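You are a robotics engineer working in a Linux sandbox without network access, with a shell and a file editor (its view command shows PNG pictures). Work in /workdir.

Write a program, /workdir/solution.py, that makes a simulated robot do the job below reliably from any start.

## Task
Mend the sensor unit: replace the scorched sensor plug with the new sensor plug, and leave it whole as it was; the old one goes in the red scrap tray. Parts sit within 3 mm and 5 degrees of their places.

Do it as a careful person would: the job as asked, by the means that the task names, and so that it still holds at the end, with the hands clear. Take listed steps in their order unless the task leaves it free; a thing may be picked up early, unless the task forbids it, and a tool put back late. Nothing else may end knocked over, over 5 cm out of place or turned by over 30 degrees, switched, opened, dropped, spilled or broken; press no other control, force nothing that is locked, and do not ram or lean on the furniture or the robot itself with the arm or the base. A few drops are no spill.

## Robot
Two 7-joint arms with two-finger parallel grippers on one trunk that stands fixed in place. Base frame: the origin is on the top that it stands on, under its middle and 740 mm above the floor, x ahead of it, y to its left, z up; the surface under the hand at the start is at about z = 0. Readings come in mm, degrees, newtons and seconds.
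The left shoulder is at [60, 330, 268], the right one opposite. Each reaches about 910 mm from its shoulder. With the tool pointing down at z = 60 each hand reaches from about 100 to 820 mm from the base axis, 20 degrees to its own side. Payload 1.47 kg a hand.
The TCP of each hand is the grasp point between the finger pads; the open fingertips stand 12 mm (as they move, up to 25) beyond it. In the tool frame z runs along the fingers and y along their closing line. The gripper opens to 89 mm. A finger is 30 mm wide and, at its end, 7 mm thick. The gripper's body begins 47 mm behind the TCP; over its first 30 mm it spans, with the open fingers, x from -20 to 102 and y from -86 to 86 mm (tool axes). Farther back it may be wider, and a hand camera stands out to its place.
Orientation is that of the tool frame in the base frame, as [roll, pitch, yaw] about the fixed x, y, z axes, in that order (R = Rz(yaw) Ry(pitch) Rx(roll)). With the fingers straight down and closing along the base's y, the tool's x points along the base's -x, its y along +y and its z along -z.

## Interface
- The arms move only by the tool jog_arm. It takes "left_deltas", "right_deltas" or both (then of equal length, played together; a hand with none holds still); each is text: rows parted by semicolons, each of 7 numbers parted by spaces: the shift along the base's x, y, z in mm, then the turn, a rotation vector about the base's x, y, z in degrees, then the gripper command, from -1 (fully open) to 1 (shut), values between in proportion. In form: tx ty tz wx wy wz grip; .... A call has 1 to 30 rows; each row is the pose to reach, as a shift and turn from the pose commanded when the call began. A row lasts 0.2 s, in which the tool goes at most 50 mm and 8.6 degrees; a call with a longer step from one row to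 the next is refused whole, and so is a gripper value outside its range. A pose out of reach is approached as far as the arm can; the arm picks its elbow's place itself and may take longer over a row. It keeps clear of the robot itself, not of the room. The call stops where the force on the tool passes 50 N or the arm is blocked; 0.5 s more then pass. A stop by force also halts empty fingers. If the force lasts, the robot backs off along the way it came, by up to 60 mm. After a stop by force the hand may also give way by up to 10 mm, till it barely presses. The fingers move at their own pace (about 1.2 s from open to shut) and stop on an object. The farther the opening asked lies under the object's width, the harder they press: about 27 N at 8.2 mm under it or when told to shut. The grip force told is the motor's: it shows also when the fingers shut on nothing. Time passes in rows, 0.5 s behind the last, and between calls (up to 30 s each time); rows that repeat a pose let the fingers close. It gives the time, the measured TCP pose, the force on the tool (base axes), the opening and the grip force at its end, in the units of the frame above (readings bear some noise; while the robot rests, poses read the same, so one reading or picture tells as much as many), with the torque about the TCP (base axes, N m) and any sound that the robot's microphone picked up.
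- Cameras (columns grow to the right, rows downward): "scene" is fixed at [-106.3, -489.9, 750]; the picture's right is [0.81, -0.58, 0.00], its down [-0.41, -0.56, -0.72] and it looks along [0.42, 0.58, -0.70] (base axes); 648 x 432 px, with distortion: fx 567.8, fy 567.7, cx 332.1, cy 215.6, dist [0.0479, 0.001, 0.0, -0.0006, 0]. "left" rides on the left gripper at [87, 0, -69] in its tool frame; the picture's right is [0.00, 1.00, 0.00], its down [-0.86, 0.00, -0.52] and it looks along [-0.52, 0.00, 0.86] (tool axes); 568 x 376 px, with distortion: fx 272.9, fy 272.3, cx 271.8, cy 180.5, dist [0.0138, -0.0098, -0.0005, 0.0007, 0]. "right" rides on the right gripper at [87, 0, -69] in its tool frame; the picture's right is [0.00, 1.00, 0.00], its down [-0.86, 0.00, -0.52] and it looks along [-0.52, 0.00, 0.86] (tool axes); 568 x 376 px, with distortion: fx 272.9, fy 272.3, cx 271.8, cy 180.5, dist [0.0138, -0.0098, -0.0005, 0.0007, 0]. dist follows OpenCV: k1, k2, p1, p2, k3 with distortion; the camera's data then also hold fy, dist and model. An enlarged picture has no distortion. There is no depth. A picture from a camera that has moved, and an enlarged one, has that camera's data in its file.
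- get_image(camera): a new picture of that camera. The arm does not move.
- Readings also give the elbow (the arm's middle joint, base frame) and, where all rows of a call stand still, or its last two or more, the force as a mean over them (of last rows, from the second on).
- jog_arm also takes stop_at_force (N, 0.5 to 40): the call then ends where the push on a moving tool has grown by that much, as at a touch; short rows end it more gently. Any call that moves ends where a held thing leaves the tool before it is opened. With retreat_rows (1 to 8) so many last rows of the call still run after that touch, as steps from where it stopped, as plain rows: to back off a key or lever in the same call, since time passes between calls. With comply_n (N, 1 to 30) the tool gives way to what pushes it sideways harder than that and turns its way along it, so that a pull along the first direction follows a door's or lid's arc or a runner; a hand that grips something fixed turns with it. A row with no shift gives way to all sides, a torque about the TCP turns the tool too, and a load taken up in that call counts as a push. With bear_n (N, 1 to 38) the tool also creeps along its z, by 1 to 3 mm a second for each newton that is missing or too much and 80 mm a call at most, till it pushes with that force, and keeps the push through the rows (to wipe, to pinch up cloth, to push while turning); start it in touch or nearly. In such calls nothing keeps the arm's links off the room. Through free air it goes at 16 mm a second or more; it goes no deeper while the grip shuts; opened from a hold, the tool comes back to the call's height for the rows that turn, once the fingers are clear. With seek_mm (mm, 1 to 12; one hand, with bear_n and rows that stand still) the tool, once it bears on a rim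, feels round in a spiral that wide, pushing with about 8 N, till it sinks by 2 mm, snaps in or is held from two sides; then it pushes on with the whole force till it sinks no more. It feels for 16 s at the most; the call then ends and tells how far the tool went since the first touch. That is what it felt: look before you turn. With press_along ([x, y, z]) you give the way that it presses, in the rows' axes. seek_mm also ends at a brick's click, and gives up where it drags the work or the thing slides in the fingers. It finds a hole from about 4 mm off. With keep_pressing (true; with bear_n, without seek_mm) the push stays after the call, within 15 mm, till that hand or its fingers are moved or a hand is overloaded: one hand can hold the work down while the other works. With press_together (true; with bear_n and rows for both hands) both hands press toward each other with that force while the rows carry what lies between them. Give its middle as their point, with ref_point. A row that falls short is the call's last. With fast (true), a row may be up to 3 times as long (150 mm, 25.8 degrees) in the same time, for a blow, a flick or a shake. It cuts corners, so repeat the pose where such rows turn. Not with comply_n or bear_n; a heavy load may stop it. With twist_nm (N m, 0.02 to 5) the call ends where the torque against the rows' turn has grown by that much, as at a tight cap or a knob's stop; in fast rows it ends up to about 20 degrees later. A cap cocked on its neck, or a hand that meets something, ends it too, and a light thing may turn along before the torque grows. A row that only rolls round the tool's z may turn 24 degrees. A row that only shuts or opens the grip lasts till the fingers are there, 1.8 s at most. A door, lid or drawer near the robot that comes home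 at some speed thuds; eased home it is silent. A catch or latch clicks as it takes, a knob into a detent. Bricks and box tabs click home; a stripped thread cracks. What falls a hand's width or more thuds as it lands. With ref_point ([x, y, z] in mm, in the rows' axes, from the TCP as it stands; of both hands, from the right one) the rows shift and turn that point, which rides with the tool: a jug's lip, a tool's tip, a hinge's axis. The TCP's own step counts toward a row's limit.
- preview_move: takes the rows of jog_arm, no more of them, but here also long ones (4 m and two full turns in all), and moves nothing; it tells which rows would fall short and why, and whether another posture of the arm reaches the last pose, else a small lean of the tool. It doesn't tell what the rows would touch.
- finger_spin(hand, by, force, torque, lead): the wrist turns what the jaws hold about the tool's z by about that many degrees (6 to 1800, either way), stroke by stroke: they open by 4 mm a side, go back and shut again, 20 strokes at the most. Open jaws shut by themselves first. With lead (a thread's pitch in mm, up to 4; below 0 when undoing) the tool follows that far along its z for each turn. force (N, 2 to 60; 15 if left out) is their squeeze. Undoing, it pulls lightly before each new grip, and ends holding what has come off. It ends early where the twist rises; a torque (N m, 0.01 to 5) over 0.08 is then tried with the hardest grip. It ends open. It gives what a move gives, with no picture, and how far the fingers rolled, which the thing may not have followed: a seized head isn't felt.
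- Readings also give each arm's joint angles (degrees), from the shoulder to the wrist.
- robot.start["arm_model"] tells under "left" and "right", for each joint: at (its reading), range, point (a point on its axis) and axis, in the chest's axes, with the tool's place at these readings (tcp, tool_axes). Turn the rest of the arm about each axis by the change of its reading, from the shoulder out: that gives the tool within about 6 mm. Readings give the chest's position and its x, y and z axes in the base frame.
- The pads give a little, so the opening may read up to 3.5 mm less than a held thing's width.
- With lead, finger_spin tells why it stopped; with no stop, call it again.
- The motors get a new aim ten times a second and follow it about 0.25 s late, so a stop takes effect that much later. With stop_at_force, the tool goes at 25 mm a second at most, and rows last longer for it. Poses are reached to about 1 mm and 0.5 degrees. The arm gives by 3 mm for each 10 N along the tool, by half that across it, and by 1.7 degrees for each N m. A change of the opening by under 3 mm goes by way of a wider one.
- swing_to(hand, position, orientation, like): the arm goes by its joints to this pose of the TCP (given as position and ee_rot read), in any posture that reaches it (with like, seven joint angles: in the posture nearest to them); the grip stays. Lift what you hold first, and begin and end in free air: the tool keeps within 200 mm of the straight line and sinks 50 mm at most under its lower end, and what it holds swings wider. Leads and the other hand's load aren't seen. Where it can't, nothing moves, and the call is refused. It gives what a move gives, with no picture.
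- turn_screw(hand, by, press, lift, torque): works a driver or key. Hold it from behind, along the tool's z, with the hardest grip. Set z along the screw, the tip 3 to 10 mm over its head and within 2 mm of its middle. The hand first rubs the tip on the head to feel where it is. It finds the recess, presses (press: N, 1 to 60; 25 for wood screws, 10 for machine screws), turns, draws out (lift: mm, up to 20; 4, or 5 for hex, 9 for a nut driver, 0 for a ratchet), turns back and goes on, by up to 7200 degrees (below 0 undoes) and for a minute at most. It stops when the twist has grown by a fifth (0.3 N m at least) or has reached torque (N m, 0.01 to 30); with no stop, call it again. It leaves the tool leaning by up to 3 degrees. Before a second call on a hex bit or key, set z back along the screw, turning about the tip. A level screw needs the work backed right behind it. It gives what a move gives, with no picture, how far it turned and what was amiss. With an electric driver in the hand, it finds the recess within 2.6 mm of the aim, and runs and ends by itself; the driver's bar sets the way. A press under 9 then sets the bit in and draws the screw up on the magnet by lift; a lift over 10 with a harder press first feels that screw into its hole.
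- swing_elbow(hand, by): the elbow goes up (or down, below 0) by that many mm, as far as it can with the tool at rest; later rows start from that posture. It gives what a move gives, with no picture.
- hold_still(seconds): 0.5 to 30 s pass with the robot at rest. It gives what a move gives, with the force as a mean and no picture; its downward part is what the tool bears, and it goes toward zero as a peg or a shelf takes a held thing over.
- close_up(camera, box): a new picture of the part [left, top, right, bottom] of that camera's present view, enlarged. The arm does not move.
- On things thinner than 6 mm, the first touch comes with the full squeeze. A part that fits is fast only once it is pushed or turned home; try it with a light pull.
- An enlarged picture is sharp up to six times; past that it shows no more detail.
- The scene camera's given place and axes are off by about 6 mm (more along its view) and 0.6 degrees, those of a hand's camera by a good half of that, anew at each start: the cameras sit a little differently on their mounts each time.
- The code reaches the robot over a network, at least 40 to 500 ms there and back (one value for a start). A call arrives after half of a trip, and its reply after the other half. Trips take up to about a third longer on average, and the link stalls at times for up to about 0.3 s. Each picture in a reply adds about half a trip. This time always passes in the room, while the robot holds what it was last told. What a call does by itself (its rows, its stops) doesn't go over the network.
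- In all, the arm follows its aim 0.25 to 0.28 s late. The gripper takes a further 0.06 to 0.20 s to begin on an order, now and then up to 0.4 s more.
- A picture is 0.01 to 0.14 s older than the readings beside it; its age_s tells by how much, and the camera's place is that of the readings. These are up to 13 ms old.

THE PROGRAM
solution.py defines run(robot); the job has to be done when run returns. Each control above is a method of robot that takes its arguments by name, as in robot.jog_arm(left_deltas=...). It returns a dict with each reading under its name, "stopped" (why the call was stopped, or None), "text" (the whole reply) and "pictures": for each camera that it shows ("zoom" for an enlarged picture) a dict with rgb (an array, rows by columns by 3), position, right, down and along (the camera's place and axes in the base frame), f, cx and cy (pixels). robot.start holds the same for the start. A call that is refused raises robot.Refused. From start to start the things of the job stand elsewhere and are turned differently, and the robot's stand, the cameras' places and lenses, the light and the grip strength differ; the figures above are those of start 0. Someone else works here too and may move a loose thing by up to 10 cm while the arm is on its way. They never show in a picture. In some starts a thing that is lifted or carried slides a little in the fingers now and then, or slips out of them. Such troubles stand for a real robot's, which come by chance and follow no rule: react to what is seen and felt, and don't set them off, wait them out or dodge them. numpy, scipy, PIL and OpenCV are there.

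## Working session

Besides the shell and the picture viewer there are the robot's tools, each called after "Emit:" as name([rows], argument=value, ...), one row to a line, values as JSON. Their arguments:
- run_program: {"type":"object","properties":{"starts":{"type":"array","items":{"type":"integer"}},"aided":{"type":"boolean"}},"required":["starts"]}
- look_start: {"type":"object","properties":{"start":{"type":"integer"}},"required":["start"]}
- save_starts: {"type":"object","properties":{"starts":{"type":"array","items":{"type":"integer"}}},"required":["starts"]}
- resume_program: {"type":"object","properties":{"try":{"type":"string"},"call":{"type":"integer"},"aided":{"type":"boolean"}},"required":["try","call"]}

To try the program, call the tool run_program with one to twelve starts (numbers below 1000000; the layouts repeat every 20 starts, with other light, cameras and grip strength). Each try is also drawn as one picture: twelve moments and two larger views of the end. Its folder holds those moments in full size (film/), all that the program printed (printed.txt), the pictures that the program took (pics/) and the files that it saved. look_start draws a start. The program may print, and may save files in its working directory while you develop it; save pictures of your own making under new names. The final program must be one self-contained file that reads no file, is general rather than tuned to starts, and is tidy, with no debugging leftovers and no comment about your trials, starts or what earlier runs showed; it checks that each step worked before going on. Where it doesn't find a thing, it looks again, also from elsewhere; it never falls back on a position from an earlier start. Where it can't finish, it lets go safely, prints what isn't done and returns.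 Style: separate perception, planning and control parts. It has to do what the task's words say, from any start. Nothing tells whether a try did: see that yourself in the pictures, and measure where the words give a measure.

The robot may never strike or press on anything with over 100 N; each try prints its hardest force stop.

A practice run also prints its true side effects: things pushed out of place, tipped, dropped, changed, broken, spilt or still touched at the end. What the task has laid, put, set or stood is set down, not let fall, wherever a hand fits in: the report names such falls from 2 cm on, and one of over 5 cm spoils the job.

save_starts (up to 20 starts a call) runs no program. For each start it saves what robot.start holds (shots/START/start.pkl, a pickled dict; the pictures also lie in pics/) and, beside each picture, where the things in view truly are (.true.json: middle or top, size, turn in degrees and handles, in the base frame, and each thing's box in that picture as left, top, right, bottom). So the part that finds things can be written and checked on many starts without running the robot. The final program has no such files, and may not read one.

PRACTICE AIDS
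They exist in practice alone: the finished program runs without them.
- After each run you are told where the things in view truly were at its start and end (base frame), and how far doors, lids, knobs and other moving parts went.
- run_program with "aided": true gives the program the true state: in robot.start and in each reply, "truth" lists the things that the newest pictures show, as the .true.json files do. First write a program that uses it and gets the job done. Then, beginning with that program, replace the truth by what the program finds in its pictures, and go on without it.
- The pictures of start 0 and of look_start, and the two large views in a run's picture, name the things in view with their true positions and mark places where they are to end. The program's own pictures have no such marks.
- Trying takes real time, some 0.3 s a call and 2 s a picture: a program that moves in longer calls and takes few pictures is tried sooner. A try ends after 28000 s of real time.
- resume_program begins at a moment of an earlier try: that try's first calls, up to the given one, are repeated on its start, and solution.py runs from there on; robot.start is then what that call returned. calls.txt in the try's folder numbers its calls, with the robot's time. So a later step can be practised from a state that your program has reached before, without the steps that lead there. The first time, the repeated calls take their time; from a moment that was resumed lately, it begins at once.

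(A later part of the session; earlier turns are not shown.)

View /workdir/tmp/scenes0.png

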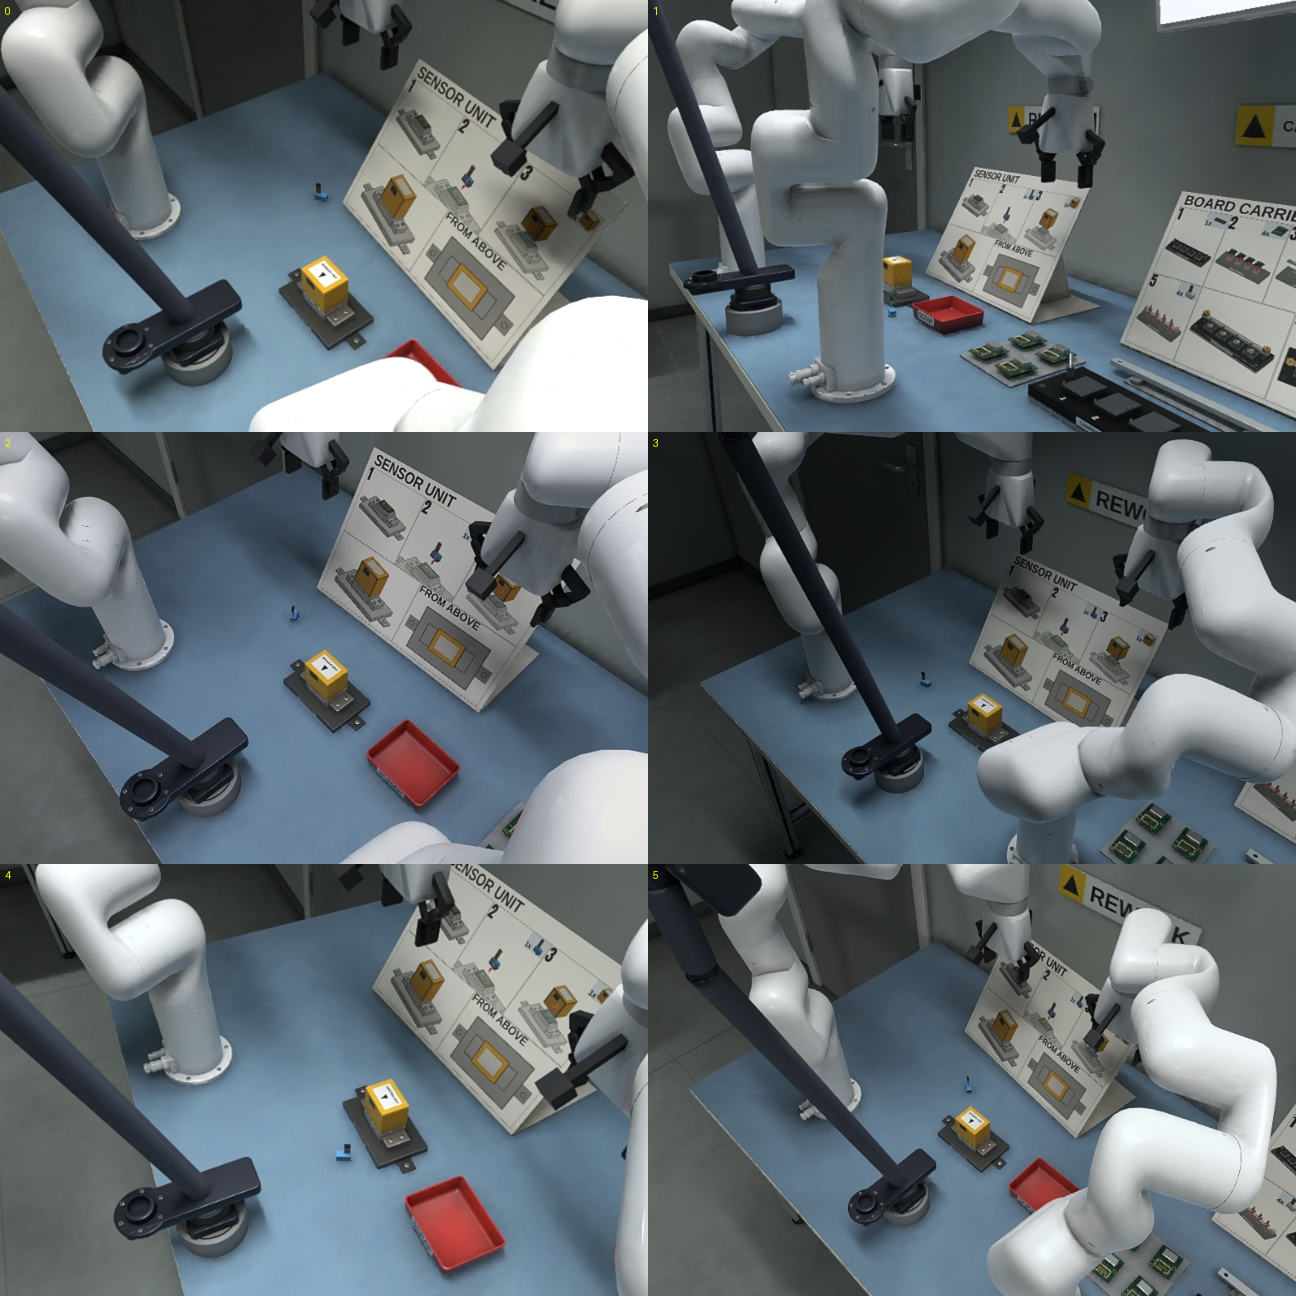

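View /workdir/tmp/scenes1.png

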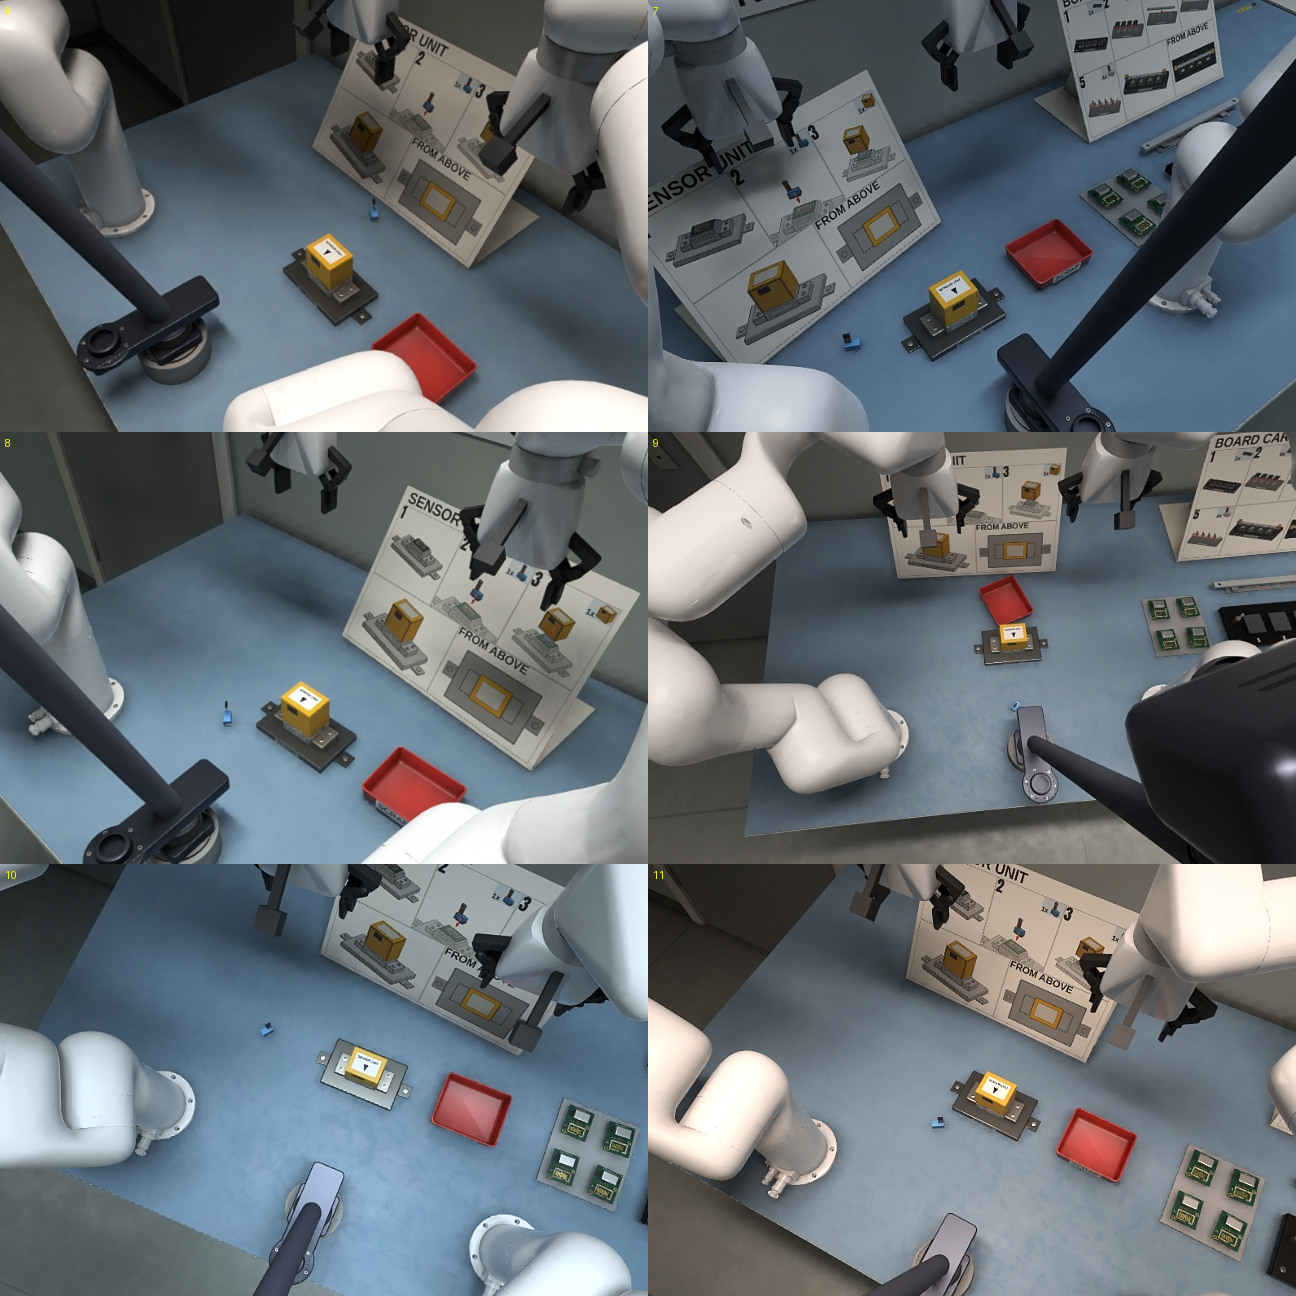

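View /workdir/tmp/scenes2.png

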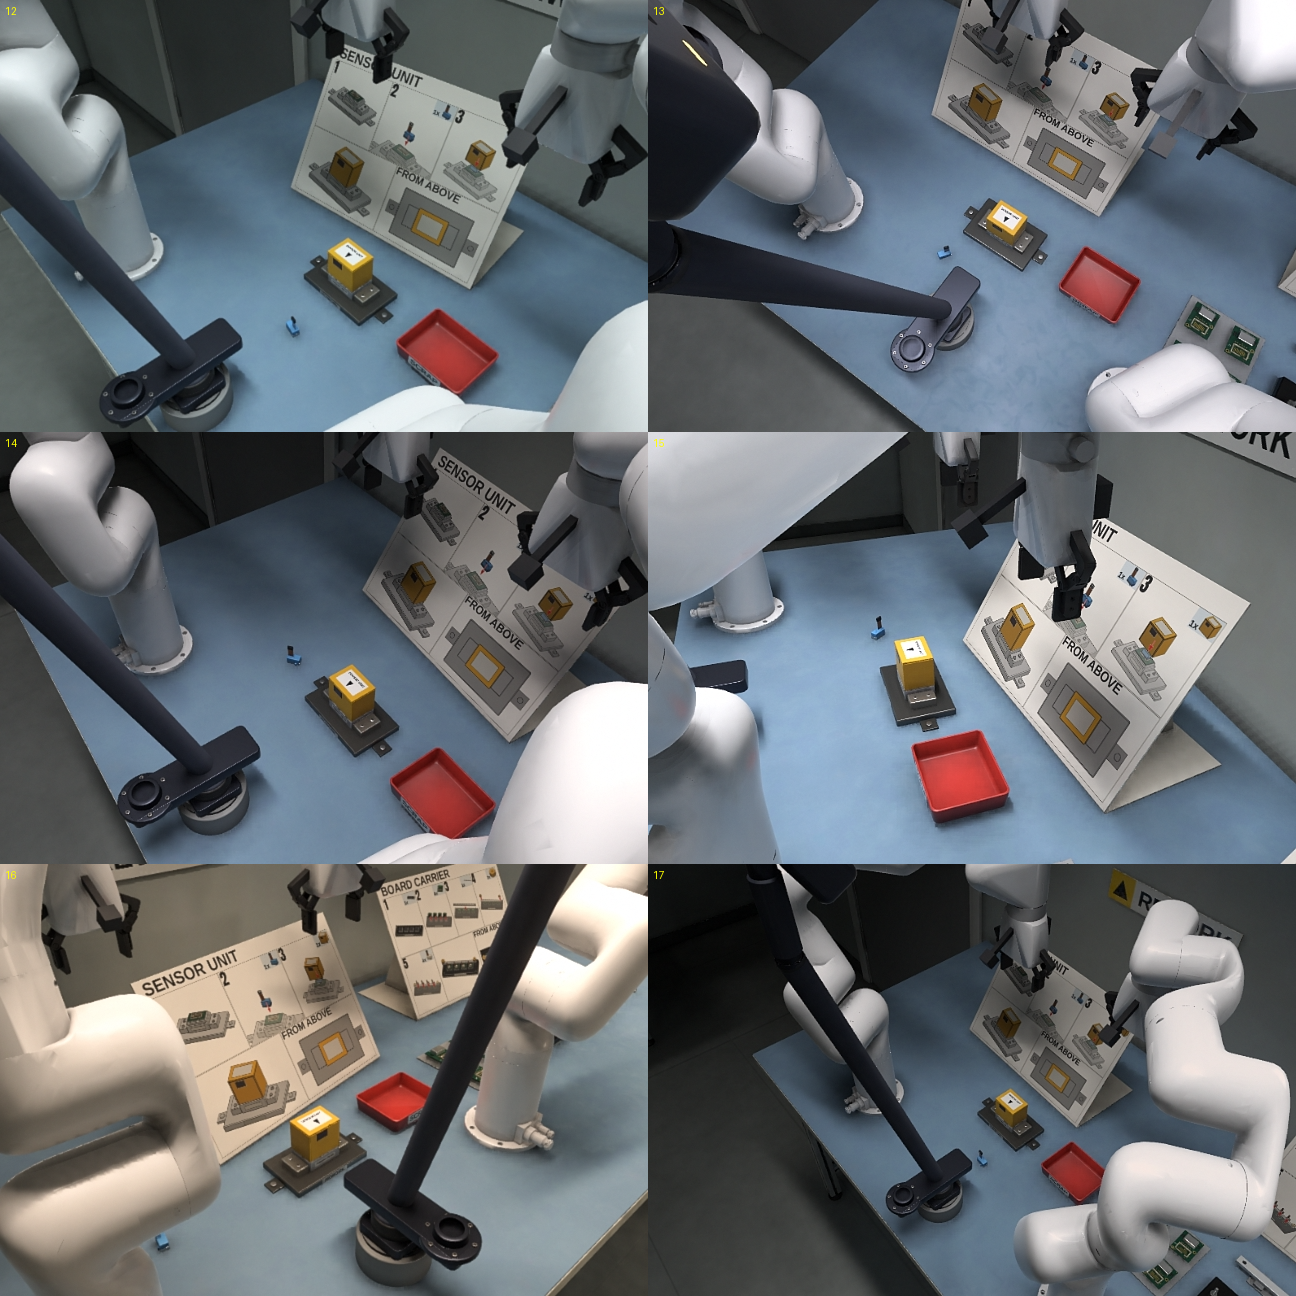

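```bash
cd /workdir; python3 -c "
import json,pickle
for i in range(20):
    d=pickle.load(open(f'shots/{i}/start.pkl','rb'))
    t=json.load(open(f'shots/{i}/pics/000_scene.true.json'))['things']
    print('==',i,d['left_position'],d['right_position'],d['chest position'],d['pictures']['scene']['position'], d['pictures']['scene']['f'], d['pictures']['left']['f'], d['pictures']['left']['rgb'].shape)
    for x in t:
        if 'centre' in x and x['name'] not in ('sensor board',): print('   ',x['name'],x['centre'],x['size'],x['yaw'],'box' in x)
"; python3 -c "import cv2,scipy,numpy;print(cv2.__version__,scipy.__version__,numpy.__version__)"
```

```text
== 0 [436.9, 152.2, 299.7] [402.7, -227.8, 294.9] [0.1, 0.0, 268.1] [-106.3 -489.9  750. ] 567.8 272.9 (376, 568, 3)
    new sensor plug [350.0, 173.0, 19.0] [24.0, 14.0, 38.0] -55.0 True
    unit cover [205.0, -40.0, 58.0] [60.0, 46.0, 52.0] -90.0 True
    sensor unit leaflet [450.0, -81.0, 133.0] [420.0, 193.0, 265.0] -96.0 True
    red scrap tray [215.0, -240.0, 15.0] [120.0, 100.0, 30.0] -90.0 True
    board rest [225.0, -460.0, 6.0] [140.0, 160.0, 12.0] -90.0 False
== 1 [372.2, 122.1, 350.9] [473.6, -345.8, 289.8] [0.0, -0.1, 267.9] [ -259.4 -1122.5   408.5] 583.0 272.9 (376, 568, 3)
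    new sensor plug [240.0, -95.0, 19.0] [24.0, 14.0, 38.0] -105.0 True
    unit cover [305.0, 10.0, 58.0] [60.0, 46.0, 52.0] -90.0 True
    board rest [325.0, -410.0, 6.0] [140.0, 160.0, 12.0] -90.0 True
    sensor unit leaflet [535.0, -90.0, 133.0] [420.0, 193.0, 265.0] -91.0 True
    red scrap tray [315.0, -190.0, 15.0] [120.0, 100.0, 30.0] -90.0 True
    carrier leaflet [604.0, -670.0, 133.0] [420.0, 193.0, 265.0] -90.0 True
    clamp bar [420.0, -670.0, 17.0] [290.0, 16.0, 10.0] -90.0 True
    bar rest [420.0, -670.0, 6.0] [220.0, 36.0, 12.0] -90.0 True
== 2 [406.1, 221.9, 274.9] [429.8, -171.7, 282.3] [-0.0, 0.0, 268.0] [ -71.9 -371.9  789.5] 520.3 272.9 (376, 568, 3)
    new sensor plug [326.0, 189.0, 19.0] [24.0, 14.0, 38.0] 38.0 True
    unit cover [255.0, 10.0, 58.0] [60.0, 46.0, 52.0] -90.0 True
    sensor unit leaflet [516.0, 17.0, 133.0] [420.0, 193.0, 265.0] -88.0 True
    red scrap tray [265.0, -190.0, 15.0] [120.0, 100.0, 30.0] -90.0 True
    board rest [275.0, -410.0, 6.0] [140.0, 160.0, 12.0] -90.0 True
== 3 [385.0, 72.4, 363.6] [368.1, -280.0, 364.6] [0.0, 0.1, 267.9] [-436.6 -677.5  929.9] 583.0 272.9 (376, 568, 3)
    new sensor plug [214.0, 171.0, 19.0] [24.0, 14.0, 38.0] -73.0 True
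    unit cover [205.0, -40.0, 58.0] [60.0, 46.0, 52.0] -90.0 True
    sensor unit leaflet [436.0, -56.0, 133.0] [420.0, 193.0, 265.0] -91.0 True
    red scrap tray [215.0, -240.0, 15.0] [120.0, 100.0, 30.0] -90.0 False
    board rest [225.0, -460.0, 6.0] [140.0, 160.0, 12.0] -90.0 True
== 4 [361.7, 149.7, 339.5] [420.9, -192.5, 294.6] [0.0, 0.2, 268.0] [   2.4 -426.8  797.6] 583.0 272.9 (376, 568, 3)
    new sensor plug [220.0, 33.0, 19.0] [24.0, 14.0, 38.0] 156.0 True
    unit cover [305.0, 60.0, 58.0] [60.0, 46.0, 52.0] -90.0 True
    red scrap tray [315.0, -140.0, 15.0] [120.0, 100.0, 30.0] -90.0 True
    sensor unit leaflet [557.0, 183.0, 133.0] [420.0, 193.0, 265.0] -83.0 True
    board rest [325.0, -360.0, 6.0] [140.0, 160.0, 12.0] -90.0 False
== 5 [440.4, 141.4, 284.2] [434.7, -158.7, 271.6] [-0.1, 0.0, 268.0] [-284.2 -523.3 1091. ] 583.0 272.9 (376, 568, 3)
    new sensor plug [300.0, 125.0, 19.0] [24.0, 14.0, 38.0] -125.0 True
    unit cover [205.0, 10.0, 58.0] [60.0, 46.0, 52.0] -90.0 True
    sensor unit leaflet [493.0, 48.0, 133.0] [420.0, 193.0, 265.0] -98.0 True
    red scrap tray [215.0, -190.0, 15.0] [120.0, 100.0, 30.0] -90.0 True
    board rest [225.0, -410.0, 6.0] [140.0, 160.0, 12.0] -90.0 True
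== 6 [388.2, 51.7, 321.4] [381.2, -262.4, 315.2] [0.1, 0.0, 268.0] [-106.9 -507.   760.7] 583.0 272.9 (376, 568, 3)
    new sensor plug [412.0, 32.0, 19.0] [24.0, 14.0, 38.0] -119.0 True
    unit cover [255.0, -40.0, 58.0] [60.0, 46.0, 52.0] -90.0 True
    sensor unit leaflet [546.0, 51.0, 133.0] [420.0, 193.0, 265.0] -89.0 True
    red scrap tray [265.0, -240.0, 15.0] [120.0, 100.0, 30.0] -90.0 True
    board rest [275.0, -460.0, 6.0] [140.0, 160.0, 12.0] -90.0 False
== 7 [426.1, 180.2, 288.0] [363.5, -145.8, 325.0] [-0.1, 0.1, 268.0] [-242.1  269.3  799. ] 583.0 272.9 (376, 568, 3)
    new sensor plug [251.0, 166.0, 19.0] [24.0, 14.0, 38.0] -115.0 True
    unit cover [205.0, 10.0, 58.0] [60.0, 46.0, 52.0] -90.0 True
    sensor unit leaflet [437.0, 144.0, 133.0] [420.0, 193.0, 265.0] -76.0 True
    red scrap tray [215.0, -190.0, 15.0] [120.0, 100.0, 30.0] -90.0 True
    board rest [225.0, -410.0, 6.0] [140.0, 160.0, 12.0] -90.0 True
== 8 [432.9, 164.2, 301.7] [417.5, -199.9, 310.6] [-0.1, -0.1, 268.0] [-201.6 -417.6  745.3] 583.0 272.9 (376, 568, 3)
    new sensor plug [190.0, 126.0, 19.0] [24.0, 14.0, 38.0] -136.0 True
    unit cover [255.0, 10.0, 58.0] [60.0, 46.0, 52.0] -90.0 True
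    sensor unit leaflet [544.0, -103.0, 133.0] [420.0, 193.0, 265.0] -98.0 True
    red scrap tray [265.0, -190.0, 15.0] [120.0, 100.0, 30.0] -90.0 True
    board rest [275.0, -410.0, 6.0] [140.0, 160.0, 12.0] -90.0 False
== 9 [355.2, 164.5, 355.7] [365.8, -139.7, 349.1] [-0.1, 0.1, 268.0] [-134.9  124.   965.5] 416.6 272.9 (376, 568, 3)
    new sensor plug [101.0, 17.0, 19.0] [24.0, 14.0, 38.0] -43.0 True
    unit cover [255.0, 10.0, 58.0] [60.0, 46.0, 52.0] -90.0 True
    sensor unit leaflet [563.0, 73.0, 133.0] [420.0, 193.0, 265.0] -92.0 True
    red scrap tray [372.0, 11.0, 15.0] [120.0, 100.0, 30.0] 21.0 True
    board rest [275.0, -410.0, 6.0] [140.0, 160.0, 12.0] -90.0 True
== 10 [363.5, 145.5, 369.0] [364.1, -143.8, 326.6] [0.0, 0.0, 268.0] [ 47.7 -19.5 944.4] 518.0 272.9 (376, 568, 3)
    new sensor plug [263.0, 210.0, 19.0] [24.0, 14.0, 38.0] 144.0 True
    unit cover [255.0, 10.0, 58.0] [60.0, 46.0, 52.0] -90.0 True
    sensor unit leaflet [515.0, -42.0, 133.0] [420.0, 193.0, 265.0] -96.0 True
    red scrap tray [265.0, -190.0, 15.0] [120.0, 100.0, 30.0] -90.0 True
    board rest [275.0, -410.0, 6.0] [140.0, 160.0, 12.0] -90.0 True
== 11 [389.5, 249.7, 361.2] [379.7, -95.8, 339.7] [-0.1, -0.1, 268.0] [ -59.7 -100.5  953.2] 533.6 272.9 (376, 568, 3)
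    new sensor plug [221.0, 137.0, 19.0] [24.0, 14.0, 38.0] 123.0 True
    unit cover [305.0, 60.0, 58.0] [60.0, 46.0, 52.0] -90.0 True
    red scrap tray [315.0, -140.0, 15.0] [120.0, 100.0, 30.0] -90.0 True
    sensor unit leaflet [569.0, 151.0, 133.0] [420.0, 193.0, 265.0] -91.0 True
    board rest [325.0, -360.0, 6.0] [140.0, 160.0, 12.0] -90.0 True
== 12 [382.5, 83.1, 367.5] [403.2, -227.6, 331.8] [-0.1, -0.1, 267.9] [-150.4 -460.1  757.2] 583.0 272.9 (376, 568, 3)
    new sensor plug [178.0, 5.0, 19.0] [24.0, 14.0, 38.0] 79.0 True
    unit cover [305.0, 10.0, 58.0] [60.0, 46.0, 52.0] -90.0 True
    sensor unit leaflet [519.0, 90.0, 133.0] [420.0, 193.0, 265.0] -83.0 True
    red scrap tray [315.0, -190.0, 15.0] [120.0, 100.0, 30.0] -90.0 True
    board rest [325.0, -410.0, 6.0] [140.0, 160.0, 12.0] -90.0 True
== 13 [377.1, 104.9, 316.8] [358.7, -157.1, 316.7] [-0.0, 0.1, 268.1] [-135.3 -169.2  939. ] 515.1 272.9 (376, 568, 3)
    new sensor plug [104.0, 83.0, 19.0] [24.0, 14.0, 38.0] 147.0 True
    unit cover [205.0, 10.0, 58.0] [60.0, 46.0, 52.0] -90.0 True
    sensor unit leaflet [440.0, 88.0, 133.0] [420.0, 193.0, 265.0] -90.0 True
    red scrap tray [215.0, -190.0, 15.0] [120.0, 100.0, 30.0] -90.0 True
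    board rest [225.0, -410.0, 6.0] [140.0, 160.0, 12.0] -90.0 True
== 14 [436.5, 153.9, 273.3] [431.4, -168.0, 300.0] [0.0, -0.0, 267.9] [-105.2 -436.2  779.6] 583.0 272.9 (376, 568, 3)
    new sensor plug [242.0, 161.0, 19.0] [24.0, 14.0, 38.0] -52.0 True
    unit cover [255.0, 10.0, 58.0] [60.0, 46.0, 52.0] -90.0 True
    sensor unit leaflet [534.0, 22.0, 133.0] [420.0, 193.0, 265.0] -95.0 True
    red scrap tray [265.0, -190.0, 15.0] [120.0, 100.0, 30.0] -90.0 True
    board rest [275.0, -410.0, 6.0] [140.0, 160.0, 12.0] -90.0 False
== 15 [427.5, 176.9, 261.0] [427.3, -177.6, 266.4] [-0.1, 0.0, 268.0] [ 170.8 -693.2  582.8] 583.0 272.9 (376, 568, 3)
    new sensor plug [276.0, 188.0, 19.0] [24.0, 14.0, 38.0] -142.0 True
    unit cover [305.0, 10.0, 58.0] [60.0, 46.0, 52.0] -90.0 True
    sensor unit leaflet [538.0, -73.0, 133.0] [420.0, 193.0, 265.0] -82.0 True
    red scrap tray [315.0, -190.0, 15.0] [120.0, 100.0, 30.0] -90.0 True
    board rest [325.0, -410.0, 6.0] [140.0, 160.0, 12.0] -90.0 True
== 16 [560.8, 99.7, 270.7] [394.2, -242.2, 295.8] [0.0, -0.0, 268.1] [-322.4  388.2  613.6] 583.0 272.9 (376, 568, 3)
    new sensor plug [217.0, 218.0, 19.0] [24.0, 14.0, 38.0] 169.0 True
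    unit cover [205.0, -40.0, 58.0] [60.0, 46.0, 52.0] -90.0 True
    sensor unit leaflet [420.0, -115.0, 133.0] [420.0, 193.0, 265.0] -82.0 True
    red scrap tray [215.0, -240.0, 15.0] [120.0, 100.0, 30.0] -90.0 True
    board rest [225.0, -460.0, 6.0] [140.0, 160.0, 12.0] -90.0 True
== 17 [357.8, 159.2, 333.7] [365.8, -139.6, 346.6] [0.0, -0.0, 268.0] [-327.2 -538.6 1096.3] 583.0 272.9 (376, 568, 3)
    new sensor plug [132.0, 18.0, 19.0] [24.0, 14.0, 38.0] -93.0 True
    unit cover [255.0, 60.0, 58.0] [60.0, 46.0, 52.0] -90.0 True
    sensor unit leaflet [468.0, 156.0, 133.0] [420.0, 193.0, 265.0] -92.0 True
    red scrap tray [265.0, -140.0, 15.0] [120.0, 100.0, 30.0] -90.0 True
    board rest [275.0, -360.0, 6.0] [140.0, 160.0, 12.0] -90.0 True
== 18 [381.1, 90.3, 298.0] [273.4, -669.0, 284.7] [-0.0, -0.0, 268.0] [-58.9 230.3 910.7] 583.0 272.9 (376, 568, 3)
    new sensor plug [409.0, -73.0, 19.0] [24.0, 14.0, 38.0] 128.0 True
    unit cover [305.0, -40.0, 58.0] [60.0, 46.0, 52.0] -90.0 True
    board carrier [300.0, -720.0, 31.0] [300.0, 110.0, 63.0] -90.0 True
    sensor unit leaflet [580.0, -13.0, 133.0] [420.0, 193.0, 265.0] -101.0 True
    clamp bar [420.0, -720.0, 17.0] [290.0, 16.0, 10.0] -90.0 True
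    bar rest [420.0, -720.0, 6.0] [220.0, 36.0, 12.0] -90.0 True
    board rest [325.0, -460.0, 6.0] [140.0, 160.0, 12.0] -90.0 True
    carrier leaflet [604.0, -720.0, 133.0] [420.0, 193.0, 265.0] -90.0 True
    red scrap tray [315.0, -240.0, 15.0] [120.0, 100.0, 30.0] -90.0 True
== 19 [376.6, 107.0, 299.0] [348.2, -179.3, 329.2] [0.0, 0.2, 268.2] [ -22.  -750.8  367. ] 580.3 272.9 (376, 568, 3)
    new sensor plug [293.0, 200.0, 19.0] [24.0, 14.0, 38.0] 152.0 True
    unit cover [305.0, -40.0, 58.0] [60.0, 46.0, 52.0] -90.0 True
    red scrap tray [315.0, -240.0, 15.0] [120.0, 100.0, 30.0] -90.0 True
    sensor unit leaflet [569.0, -103.0, 133.0] [420.0, 193.0, 265.0] -88.0 True
    board rest [325.0, -460.0, 6.0] [140.0, 160.0, 12.0] -90.0 True
4.12.0 1.16.1 2.3.5
```

```bash
cd /workdir; mkdir -p dev; cat > dev/base.py <<'EOF'
import numpy as np, cv2, pickle, math
from scipy.spatial.transform import Rotation as Rot

def rot_of(rpy): return Rot.from_euler('xyz', rpy, degrees=True).as_matrix()
def Rz(d): return Rot.from_euler('z', d, degrees=True).as_matrix()
def Ry(d): return Rot.from_euler('y', d, degrees=True).as_matrix()
def Rx(d): return Rot.from_euler('x', d, degrees=True).as_matrix()
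DOWN = np.diag([-1., 1., -1.])
CAM = np.array([87., 0, -69.])

class Arm:
    def __init__(s, robot, side, st):
        s.r = robot; s.side = side; s.st = st; s.grip = -1.0
    @property
    def p(s): return np.array(s.st['last'][s.side + '_position'], float)
    @property
    def R(s): return rot_of(s.st['last'][s.side + '_ee_rot'])
    def info(s, tag=''):
        L = s.st['last']; k = s.side
        print(tag, 't', L['t'], k, L[k+'_position'], L[k+'_ee_rot'], 'F', L[k+'_force'], 'M', L[k+'_moment'], 'w', L[k+'_grip_width'], 'gf', L[k+'_grip_force'], 'J', L[k+'_joint angles'], 'stopped', L['stopped'], [l for l in L['text'].split('\n') if not l.startswith(('left_','right_','chest','t:'))])
    def rows(s, rows, **kw):
        txt = '; '.join(' '.join('%.3f' % v for v in r) for r in rows)
        s.st['last'] = s.r.jog_arm(**{s.side + '_deltas': txt}, **kw)
        return s.st['last']
    def move(s, p=None, R=None, grip=None, step=40., astep=8., hold=0, **kw):
        if grip is not None: s.grip = grip
        d = np.zeros(3) if p is None else np.array(p, float) - s.p
        w = np.zeros(3) if R is None else Rot.from_matrix(R @ s.R.T).as_rotvec(degrees=True)
        n = max(1, math.ceil(np.linalg.norm(d) / step), math.ceil(np.linalg.norm(w) / astep))
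        n = min(n, 30 - hold)
        rows = [[*(d * (i + 1) / n), *(w * (i + 1) / n), s.grip] for i in range(n)]
        rows += [rows[-1]] * hold
        return s.rows(rows, **kw)
    def rel(s, d, n=1, hold=0, **kw):
        d = np.array(d, float)
        rows = [[*(d * (i + 1) / n), 0, 0, 0, s.grip] for i in range(n)]
        rows += [rows[-1]] * hold
        return s.rows(rows, **kw)
    def set_grip(s, g, n=2):
        s.grip = g
        return s.rows([[0, 0, 0, 0, 0, 0, g]] * n)

def save(name, pic):
    cv2.imwrite(name + '.png', pic['rgb'][:, :, ::-1])
    pickle.dump(pic, open(name + '.pkl', 'wb'))
def truth(rep, name):
    for t in rep['truth'] if isinstance(rep['truth'], list) else rep['truth']['things']:
        if t['name'] == name and 'centre' in t: return t
def project(pic, P):
    d = np.array(P, float) - pic['position']
    z = d @ pic['along']
    return np.array([pic['cx'] + pic['f'] * (d @ pic['right']) / z, pic['cy'] + pic['f'] * (d @ pic['down']) / z])
def zoom_at(robot, cam, pic, P, half):
    u, v = project(pic, P)
    H, W = pic['rgb'].shape[:2]
    hv = half * H / W
    u = min(max(u, half), W - half); v = min(max(v, hv), H - hv)
    return robot.close_up(camera=cam, box=[int(u - half), int(v - hv), int(u + half), int(v + hv)])
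EOF
cat > dev/e1.py <<'EOF'
def run(robot):
    st = {'last': robot.start}
    print(robot.start['truth'])
    L = Arm(robot, 'left', st); R = Arm(robot, 'right', st)
    cov = np.array(truth(robot.start, 'unit cover')['centre']); plug = np.array(truth(robot.start, 'new sensor plug')['centre'])
    sc = robot.start['pictures']['scene']
    r = robot.close_up(camera='scene', box=[340, 55, 630, 375]); print(r['text'], r.keys()); save('leaf', r['pictures']['zoom'])
    print({k: (v if k != 'rgb' else v.shape) for k, v in r['pictures']['zoom'].items()})
    r = zoom_at(robot, 'scene', sc, cov, 60); save('sc_cov', r['pictures']['zoom'])
    r = zoom_at(robot, 'scene', sc, plug, 54); save('sc_plug', r['pictures']['zoom'])
    r = R.move([330, -330, 300]); R.info(); print(r.keys(), r['pictures'].keys()); print(r['text'])
    L.move([250, 100, 300]); L.info()
    L.move([cov[0], cov[1], 150]); L.info()
    r = robot.get_image(camera='left'); pic = r['pictures']['left']; save('l_cov', pic)
    r = zoom_at(robot, 'left', pic, cov, 110); save('l_cov_z', r['pictures']['zoom'])
    # leaflet
    L.move([250, -80, 250], Ry(-35) @ DOWN); L.info()
    r = robot.get_image(camera='left'); pic = r['pictures']['left']; save('l_leaf', pic)
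    for i, b in enumerate([[80,20,330,190],[240,20,490,190],[80,150,330,320],[240,150,490,320]]):
        r = robot.close_up(camera='left', box=b); save('l_leaf%d' % i, r['pictures']['zoom'])
    L.move([300, 170, 250], DOWN); L.info()
    L.move([plug[0]-20, plug[1], 80], DOWN); L.info()
    r = robot.get_image(camera='left'); pic = r['pictures']['left']; save('l_plug', pic)
    r = zoom_at(robot, 'left', pic, plug, 55); save('l_plug_z', r['pictures']['zoom'])
    L.move([plug[0]-20, plug[1], 200], DOWN); L.info()
EOF
cat dev/base.py dev/e1.py > solution.py
```

```text
(no output)
```

Emit:
run_program(starts=[0], aided=true)

```text
start 0: the program ran to its end; ended at 13 s after 19 calls; force stops 0; side effects: none; picture: runs/003_start0/film.png
truly, at the start (base frame, mm): new sensor plug middle [350.0, 173.0, 19.0], turned -55.0 degrees; unit cover middle [205.0, -40.0, 58.0], turned -90.0 degrees; sensor unit leaflet middle [450.0, -81.0, 133.0], turned -96.0 degrees; red scrap tray middle [215.0, -240.0, 15.0], turned -90.0 degrees; sensor board middle [267.0, -423.0, 17.0], turned -91.0 degrees; sensor board middle [267.0, -497.0, 17.0], turned -87.0 degrees; board rest middle [225.0, -460.0, 6.0], turned -90.0 degrees
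truly, at the end (base frame, mm): new sensor plug middle [350.0, 173.0, 19.0], turned -55.0 degrees; unit cover middle [205.0, -40.0, 58.0], turned -90.0 degrees; red scrap tray top [215.0, -240.0, 3.0], turned -90.0 degrees; sensor unit leaflet middle [450.0, -81.0, 133.0], turned -96.0 degrees; sensor board middle [267.0, -423.0, 17.0], turned -91.0 degrees; red scrap tray middle [215.0, -240.0, 15.0], turned -90.0 degrees; sensor board middle [267.0, -497.0, 17.0], turned -87.0 degrees; board rest middle [225.0, -460.0, 6.0], turned -90.0 degrees; sensor board middle [183.0, -497.0, 17.0], turned -93.0 degrees
th', 'left_grip_force', 'left_joint angles', 'left_elbow', 'right_position', 'right_ee_rot', 'right_force', 'right_moment', 'right_grip_width', 'right_grip_force', 'right_joint angles', 'right_elbow', "right joints allow a turn about the tool's z of", 'chest position', 'chest axes', 'truth', 'pictures']) dict_keys([])
t: 1.8
left_position: [436.9, 151.9, 299.5]
left_ee_rot: [180.0, 0.0, -180.0]
left_force: [-0.1, -0.1, 0.3]
left_moment: [0.03, 0.02, 0.0]
left_grip_width: 88.8
left_grip_force: 0.1
left_joint angles: [40.1, -12.4, -13.4, 117.8, -2.9, 74.2, -152.1]
left_elbow: [57.3, 348.5, 564.1]
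right_position: [329.3, -331.6, 299.6]
right_ee_rot: [179.9, 0.3, -180.0]
right_force: [-0.7, 0.1, 0.1]
right_moment: [0.04, 0.03, -0.01]
right_grip_width: 89.1
right_grip_force: 0.1
right_joint angles: [61.1, -59.8, -37.3, 138.2, -31.7, 94.5, -142.8]
right_elbow: [-23.4, -545.1, 451.1]
right joints allow a turn about the tool's z of: [360.0, -90.0]
chest position: [0.1, 0.0, 268.1]
chest axes: [[1.0, -0.0001, 0.0], [0.0001, 1.0, 0.0], [0.0, 0.0, 1.0]]
 t 3.5 left [251.2, 99.2, 300.2] [180.0, 0.1, -180.0] F [-0.9, 0.0, 0.8] M [-0.02, -0.03, 0.01] w 88.8 gf 0.0 J [47.0, -35.5, 2.6, 136.6, 1.5, 78.8, -131.1] stopped None ["left joints allow a turn about the tool's z of: [120.0, -350.0]"]
 t 5.3 left [202.7, -40.0, 151.4] [179.8, 0.0, -180.0] F [0.4, -0.4, -0.8] M [0.01, -0.04, 0.03] w 88.8 gf 0.0 J [52.0, -8.1, 16.7, 138.9, 3.1, 49.1, -113.4] stopped None ["left joints allow a turn about the tool's z of: [60.0, -330.0]"]
 t 7.1 left [252.6, -81.2, 250.8] [-179.9, 34.8, -179.8] F [0.4, 0.7, 0.1] M [-0.03, 0.0, 0.02] w 88.8 gf 0.1 J [48.4, -10.4, 29.2, 129.5, -35.2, 56.8, -83.3] stopped None ["left joints allow a turn about the tool's z of: [90.0, -310.0]"]
 t 9.7 left [297.0, 172.1, 248.0] [-179.6, 0.0, 179.7] F [-0.6, -0.3, 0.6] M [-0.02, 0.01, 0.04] w 88.8 gf 0.0 J [48.5, -39.6, -12.2, 147.0, -7.9, 71.8, -138.8] stopped None ["left joints allow a turn about the tool's z of: [110.0, -360.0]"]
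 t 11.4 left [330.2, 174.6, 79.8] [179.8, 0.3, -179.7] F [-0.3, 0.1, -0.1] M [-0.01, 0.03, -0.02] w 88.8 gf 0.0 J [48.4, -15.3, -19.9, 159.9, -9.6, 34.8, -142.6] stopped None ["left joints allow a turn about the tool's z of: [70.0, -360.0]"]
 t 13.0 left [331.4, 172.4, 201.2] [-179.8, 0.1, 179.7] F [0.3, -0.2, -0.4] M [0.01, -0.03, 0.01] w 88.8 gf 0.0 J [47.8, -30.9, -16.2, 148.9, -9.3, 61.1, -142.0] stopped None ["left joints allow a turn about the tool's z of: [90.0, -360.0]"]
```

```bash
cd /workdir; ls runs/003_start0 runs/003_start0/*/; cat runs/003_start0/printed.txt | head -40 | cut -c1-600; cat runs/003_start0/calls.txt | cut -c1-200
```

```text
runs/003_start0:
calls.txt
film
film.png
l_cov.pkl
l_cov.png
l_cov_z.pkl
l_cov_z.png
l_leaf.pkl
l_leaf.png
l_leaf0.pkl
l_leaf0.png
l_leaf1.pkl
l_leaf1.png
l_leaf2.pkl
l_leaf2.png
l_leaf3.pkl
l_leaf3.png
l_plug.pkl
l_plug.png
l_plug_z.pkl
l_plug_z.png
leaf.pkl
leaf.png
pics
printed.txt
sc_cov.pkl
sc_cov.png
sc_plug.pkl
sc_plug.png
solution.py

runs/003_start0/film/:
00_0s.png
01_0s.png
02_5s.png
03_5s.png
04_5s.png
05_5s.png
06_11s.png
07_11s.png
08_11s.png
09_11s.png
10_13s.png
11_13s.png

runs/003_start0/pics/:
000_left.json
000_left.png
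000_right.json
000_right.png
000_scene.json
000_scene.png
001_zoom.json
001_zoom.png
002_zoom.json
002_zoom.png
003_zoom.json
003_zoom.png
008_left.json
008_left.png
009_zoom.json
009_zoom.png
011_left.json
011_left.png
012_zoom.json
012_zoom.png
013_zoom.json
013_zoom.png
014_zoom.json
014_zoom.png
015_zoom.json
015_zoom.png
019_left.json
019_left.png
020_zoom.json
020_zoom.png
[{'name': 'new sensor plug', 'centre': [350.0, 173.0, 19.0], 'size': [24.0, 14.0, 38.0], 'yaw': -55.0, 'tilt': 0, 'foot_top_z': [0.0, 38.0]}, {'name': 'unit cover', 'centre': [205.0, -40.0, 58.0], 'size': [60.0, 46.0, 52.0], 'yaw': -90.0, 'tilt': 0, 'foot_top_z': [32.0, 84.0]}, {'name': 'sensor unit leaflet', 'centre': [450.0, -81.0, 133.0], 'size': [420.0, 193.0, 265.0], 'yaw': -96.0, 'tilt': 0, 'foot_top_z': [0.0, 265.0]}, {'name': 'red scrap tray', 'centre': [215.0, -240.0, 15.0], 'size': [120.0, 100.0, 30.0], 'yaw': -90.0, 'tilt': 0, 'foot_top_z': [0.0, 30.0]}, {'name': 'sensor board', 'ce
1.37 times; it has an f, cx and cy of its own dict_keys(['stopped', 'text', '1.37 times; it has an f, cx and cy of its own', 'truth', 'pictures'])
{'position': array([-106.3, -489.9,  750. ]), 'right': array([ 0.8112, -0.5847,  0.    ]), 'down': array([-0.4064, -0.5638, -0.719 ]), 'along': array([ 0.4204,  0.5832, -0.6951]), 'f': 777.0, 'cx': 199.4, 'cy': 218.8, 'age_s': 0.027, 'rgb': (436, 648, 3)}
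 t 1.8 right [329.3, -331.6, 299.6] [179.9, 0.3, -180.0] F [-0.7, 0.1, 0.1] M [0.04, 0.03, -0.01] w 89.1 gf 0.1 J [61.1, -59.8, -37.3, 138.2, -31.7, 94.5, -142.8] stopped None ["right joints allow a turn about the tool's z of: [360.0, -90.0]"]
dict_keys(['stopped', 'text', 't', 'left_position', 'left_ee_rot', 'left_force', 'left_moment', 'left_grip_width', 'left_grip_force', 'left_joint angles', 'left_elbow', 'right_position', 'right_ee_rot', 'right_force', 'right_moment', 'right_grip_width', 'right_grip_force', 'right_joint angles', 'right_elbow', "right joints allow a turn about the tool's z of", 'chest position', 'chest axes', 'truth', 'pictures']) dict_keys([])
t: 1.8
left_position: [436.9, 151.9, 299.5]
left_ee_rot: [180.0, 0.0, -180.0]
left_force: [-0.1, -0.1, 0.3]
left_moment: [0.03, 0.02, 0.0]
left_grip_width: 88.8
left_grip_force: 0.1
left_joint angles: [40.1, -12.4, -13.4, 117.8, -2.9, 74.2, -152.1]
left_elbow: [57.3, 348.5, 564.1]
right_position: [329.3, -331.6, 299.6]
right_ee_rot: [179.9, 0.3, -180.0]
right_force: [-0.7, 0.1, 0.1]
right_moment: [0.04, 0.03, -0.01]
right_grip_width: 89.1
right_grip_force: 0.1
right_joint angles: [61.1, -59.8, -37.3, 138.2, -31.7, 94.5, -142.8]
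right_elbow: [-23.4, -545.1, 451.1]
right joints allow a turn about the tool's z of: [360.0, -90.0]
chest position: [0.1, 0.0, 268.1]
chest axes: [[1.0, -0.0001, 0.0], [0.0001, 1.0, 0.0], [0.0, 0.0, 1.0]]
 t 3.5 left [251.2, 99.2, 300.2] [180.0, 0.1, -180.0] F [-0.9, 0.0, 0.8] M [-0.02, -0.03, 0.01] w 88.8 gf 0.0 J [47.0, -35.5, 2.6, 136.6, 1.5, 78.8, -131.1] stopped None ["left joints allow a turn about the tool's z of: [120.0, -350.0]"]
 t 5.3 left [202.7, -40.0, 151.4] [179.8, 0.0, -180.0] F [0.4, -0.4, -0.8] M [0.01, -0.04, 0.03] w 88.8 gf 0.0 J [52.0, -8.1, 16.7, 138.9, 3.1, 49.1, -113.4] stopped None ["left joints allow a turn about the tool's z of: [60.0, -330.0]"]
 t 7.1 left [252.6, -81.2, 250.8] [-179.9, 34.8, -179.8] F [0.4, 0.7, 0.1] M [-0.03, 0.0, 0.02] w 88.8 gf 0.1 J [48.4, -10.4, 29.2, 129.5, -35.2, 56.8, -83.3] stopped None ["left joints allow a turn about the tool's z of: [90.0, -310.0]"]
 t 9.7 left [297.0, 172.1, 248.0] [-179.6, 0.0, 179.7] F [-0.6, -0.3, 0.6] M [-0.02, 0.01, 0.04] w 88.8 gf 0.0 J [48.5, -39.6, -12.2, 147.0, -7.9, 71.8, -138.8] stopped None ["left joints allow a turn about the tool's z of: [110.0, -360.0]"]
 t 11.4 left [330.2, 174.6, 79.8] [179.8, 0.3, -179.7] F [-0.3, 0.1, -0.1] M [-0.01, 0.03, -0.02] w 88.8 gf 0.0 J [48.4, -15.3, -19.9, 159.9, -9.6, 34.8, -142.6] stopped None ["left joints allow a turn about the tool's z of: [70.0, -360.0]"]
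 t 13.0 left [331.4, 172.4, 201.2] [-179.8, 0.1, 179.7] F [0.3, -0.2, -0.4] M [0.01, -0.03, 0.01] w 88.8 gf 0.0 J [47.8, -30.9, -16.2, 148.9, -9.3, 61.1, -142.0] stopped None ["left joints allow a turn about the tool's z of: [90.0, -360.0]"]
1 0.1 s close_up
2 0.2 s close_up
3 0.3 s close_up
4 1.8 s jog_arm
5 3.5 s jog_arm
6 5.3 s jog_arm
7 5.3 s get_image
8 5.4 s close_up
9 7.1 s jog_arm
10 7.1 s get_image
11 7.2 s close_up
12 7.3 s close_up
13 7.4 s close_up
14 7.5 s close_up
15 9.7 s jog_arm
16 11.4 s jog_arm
17 11.5 s get_image
18 11.6 s close_up
19 13.0 s jog_arm
```

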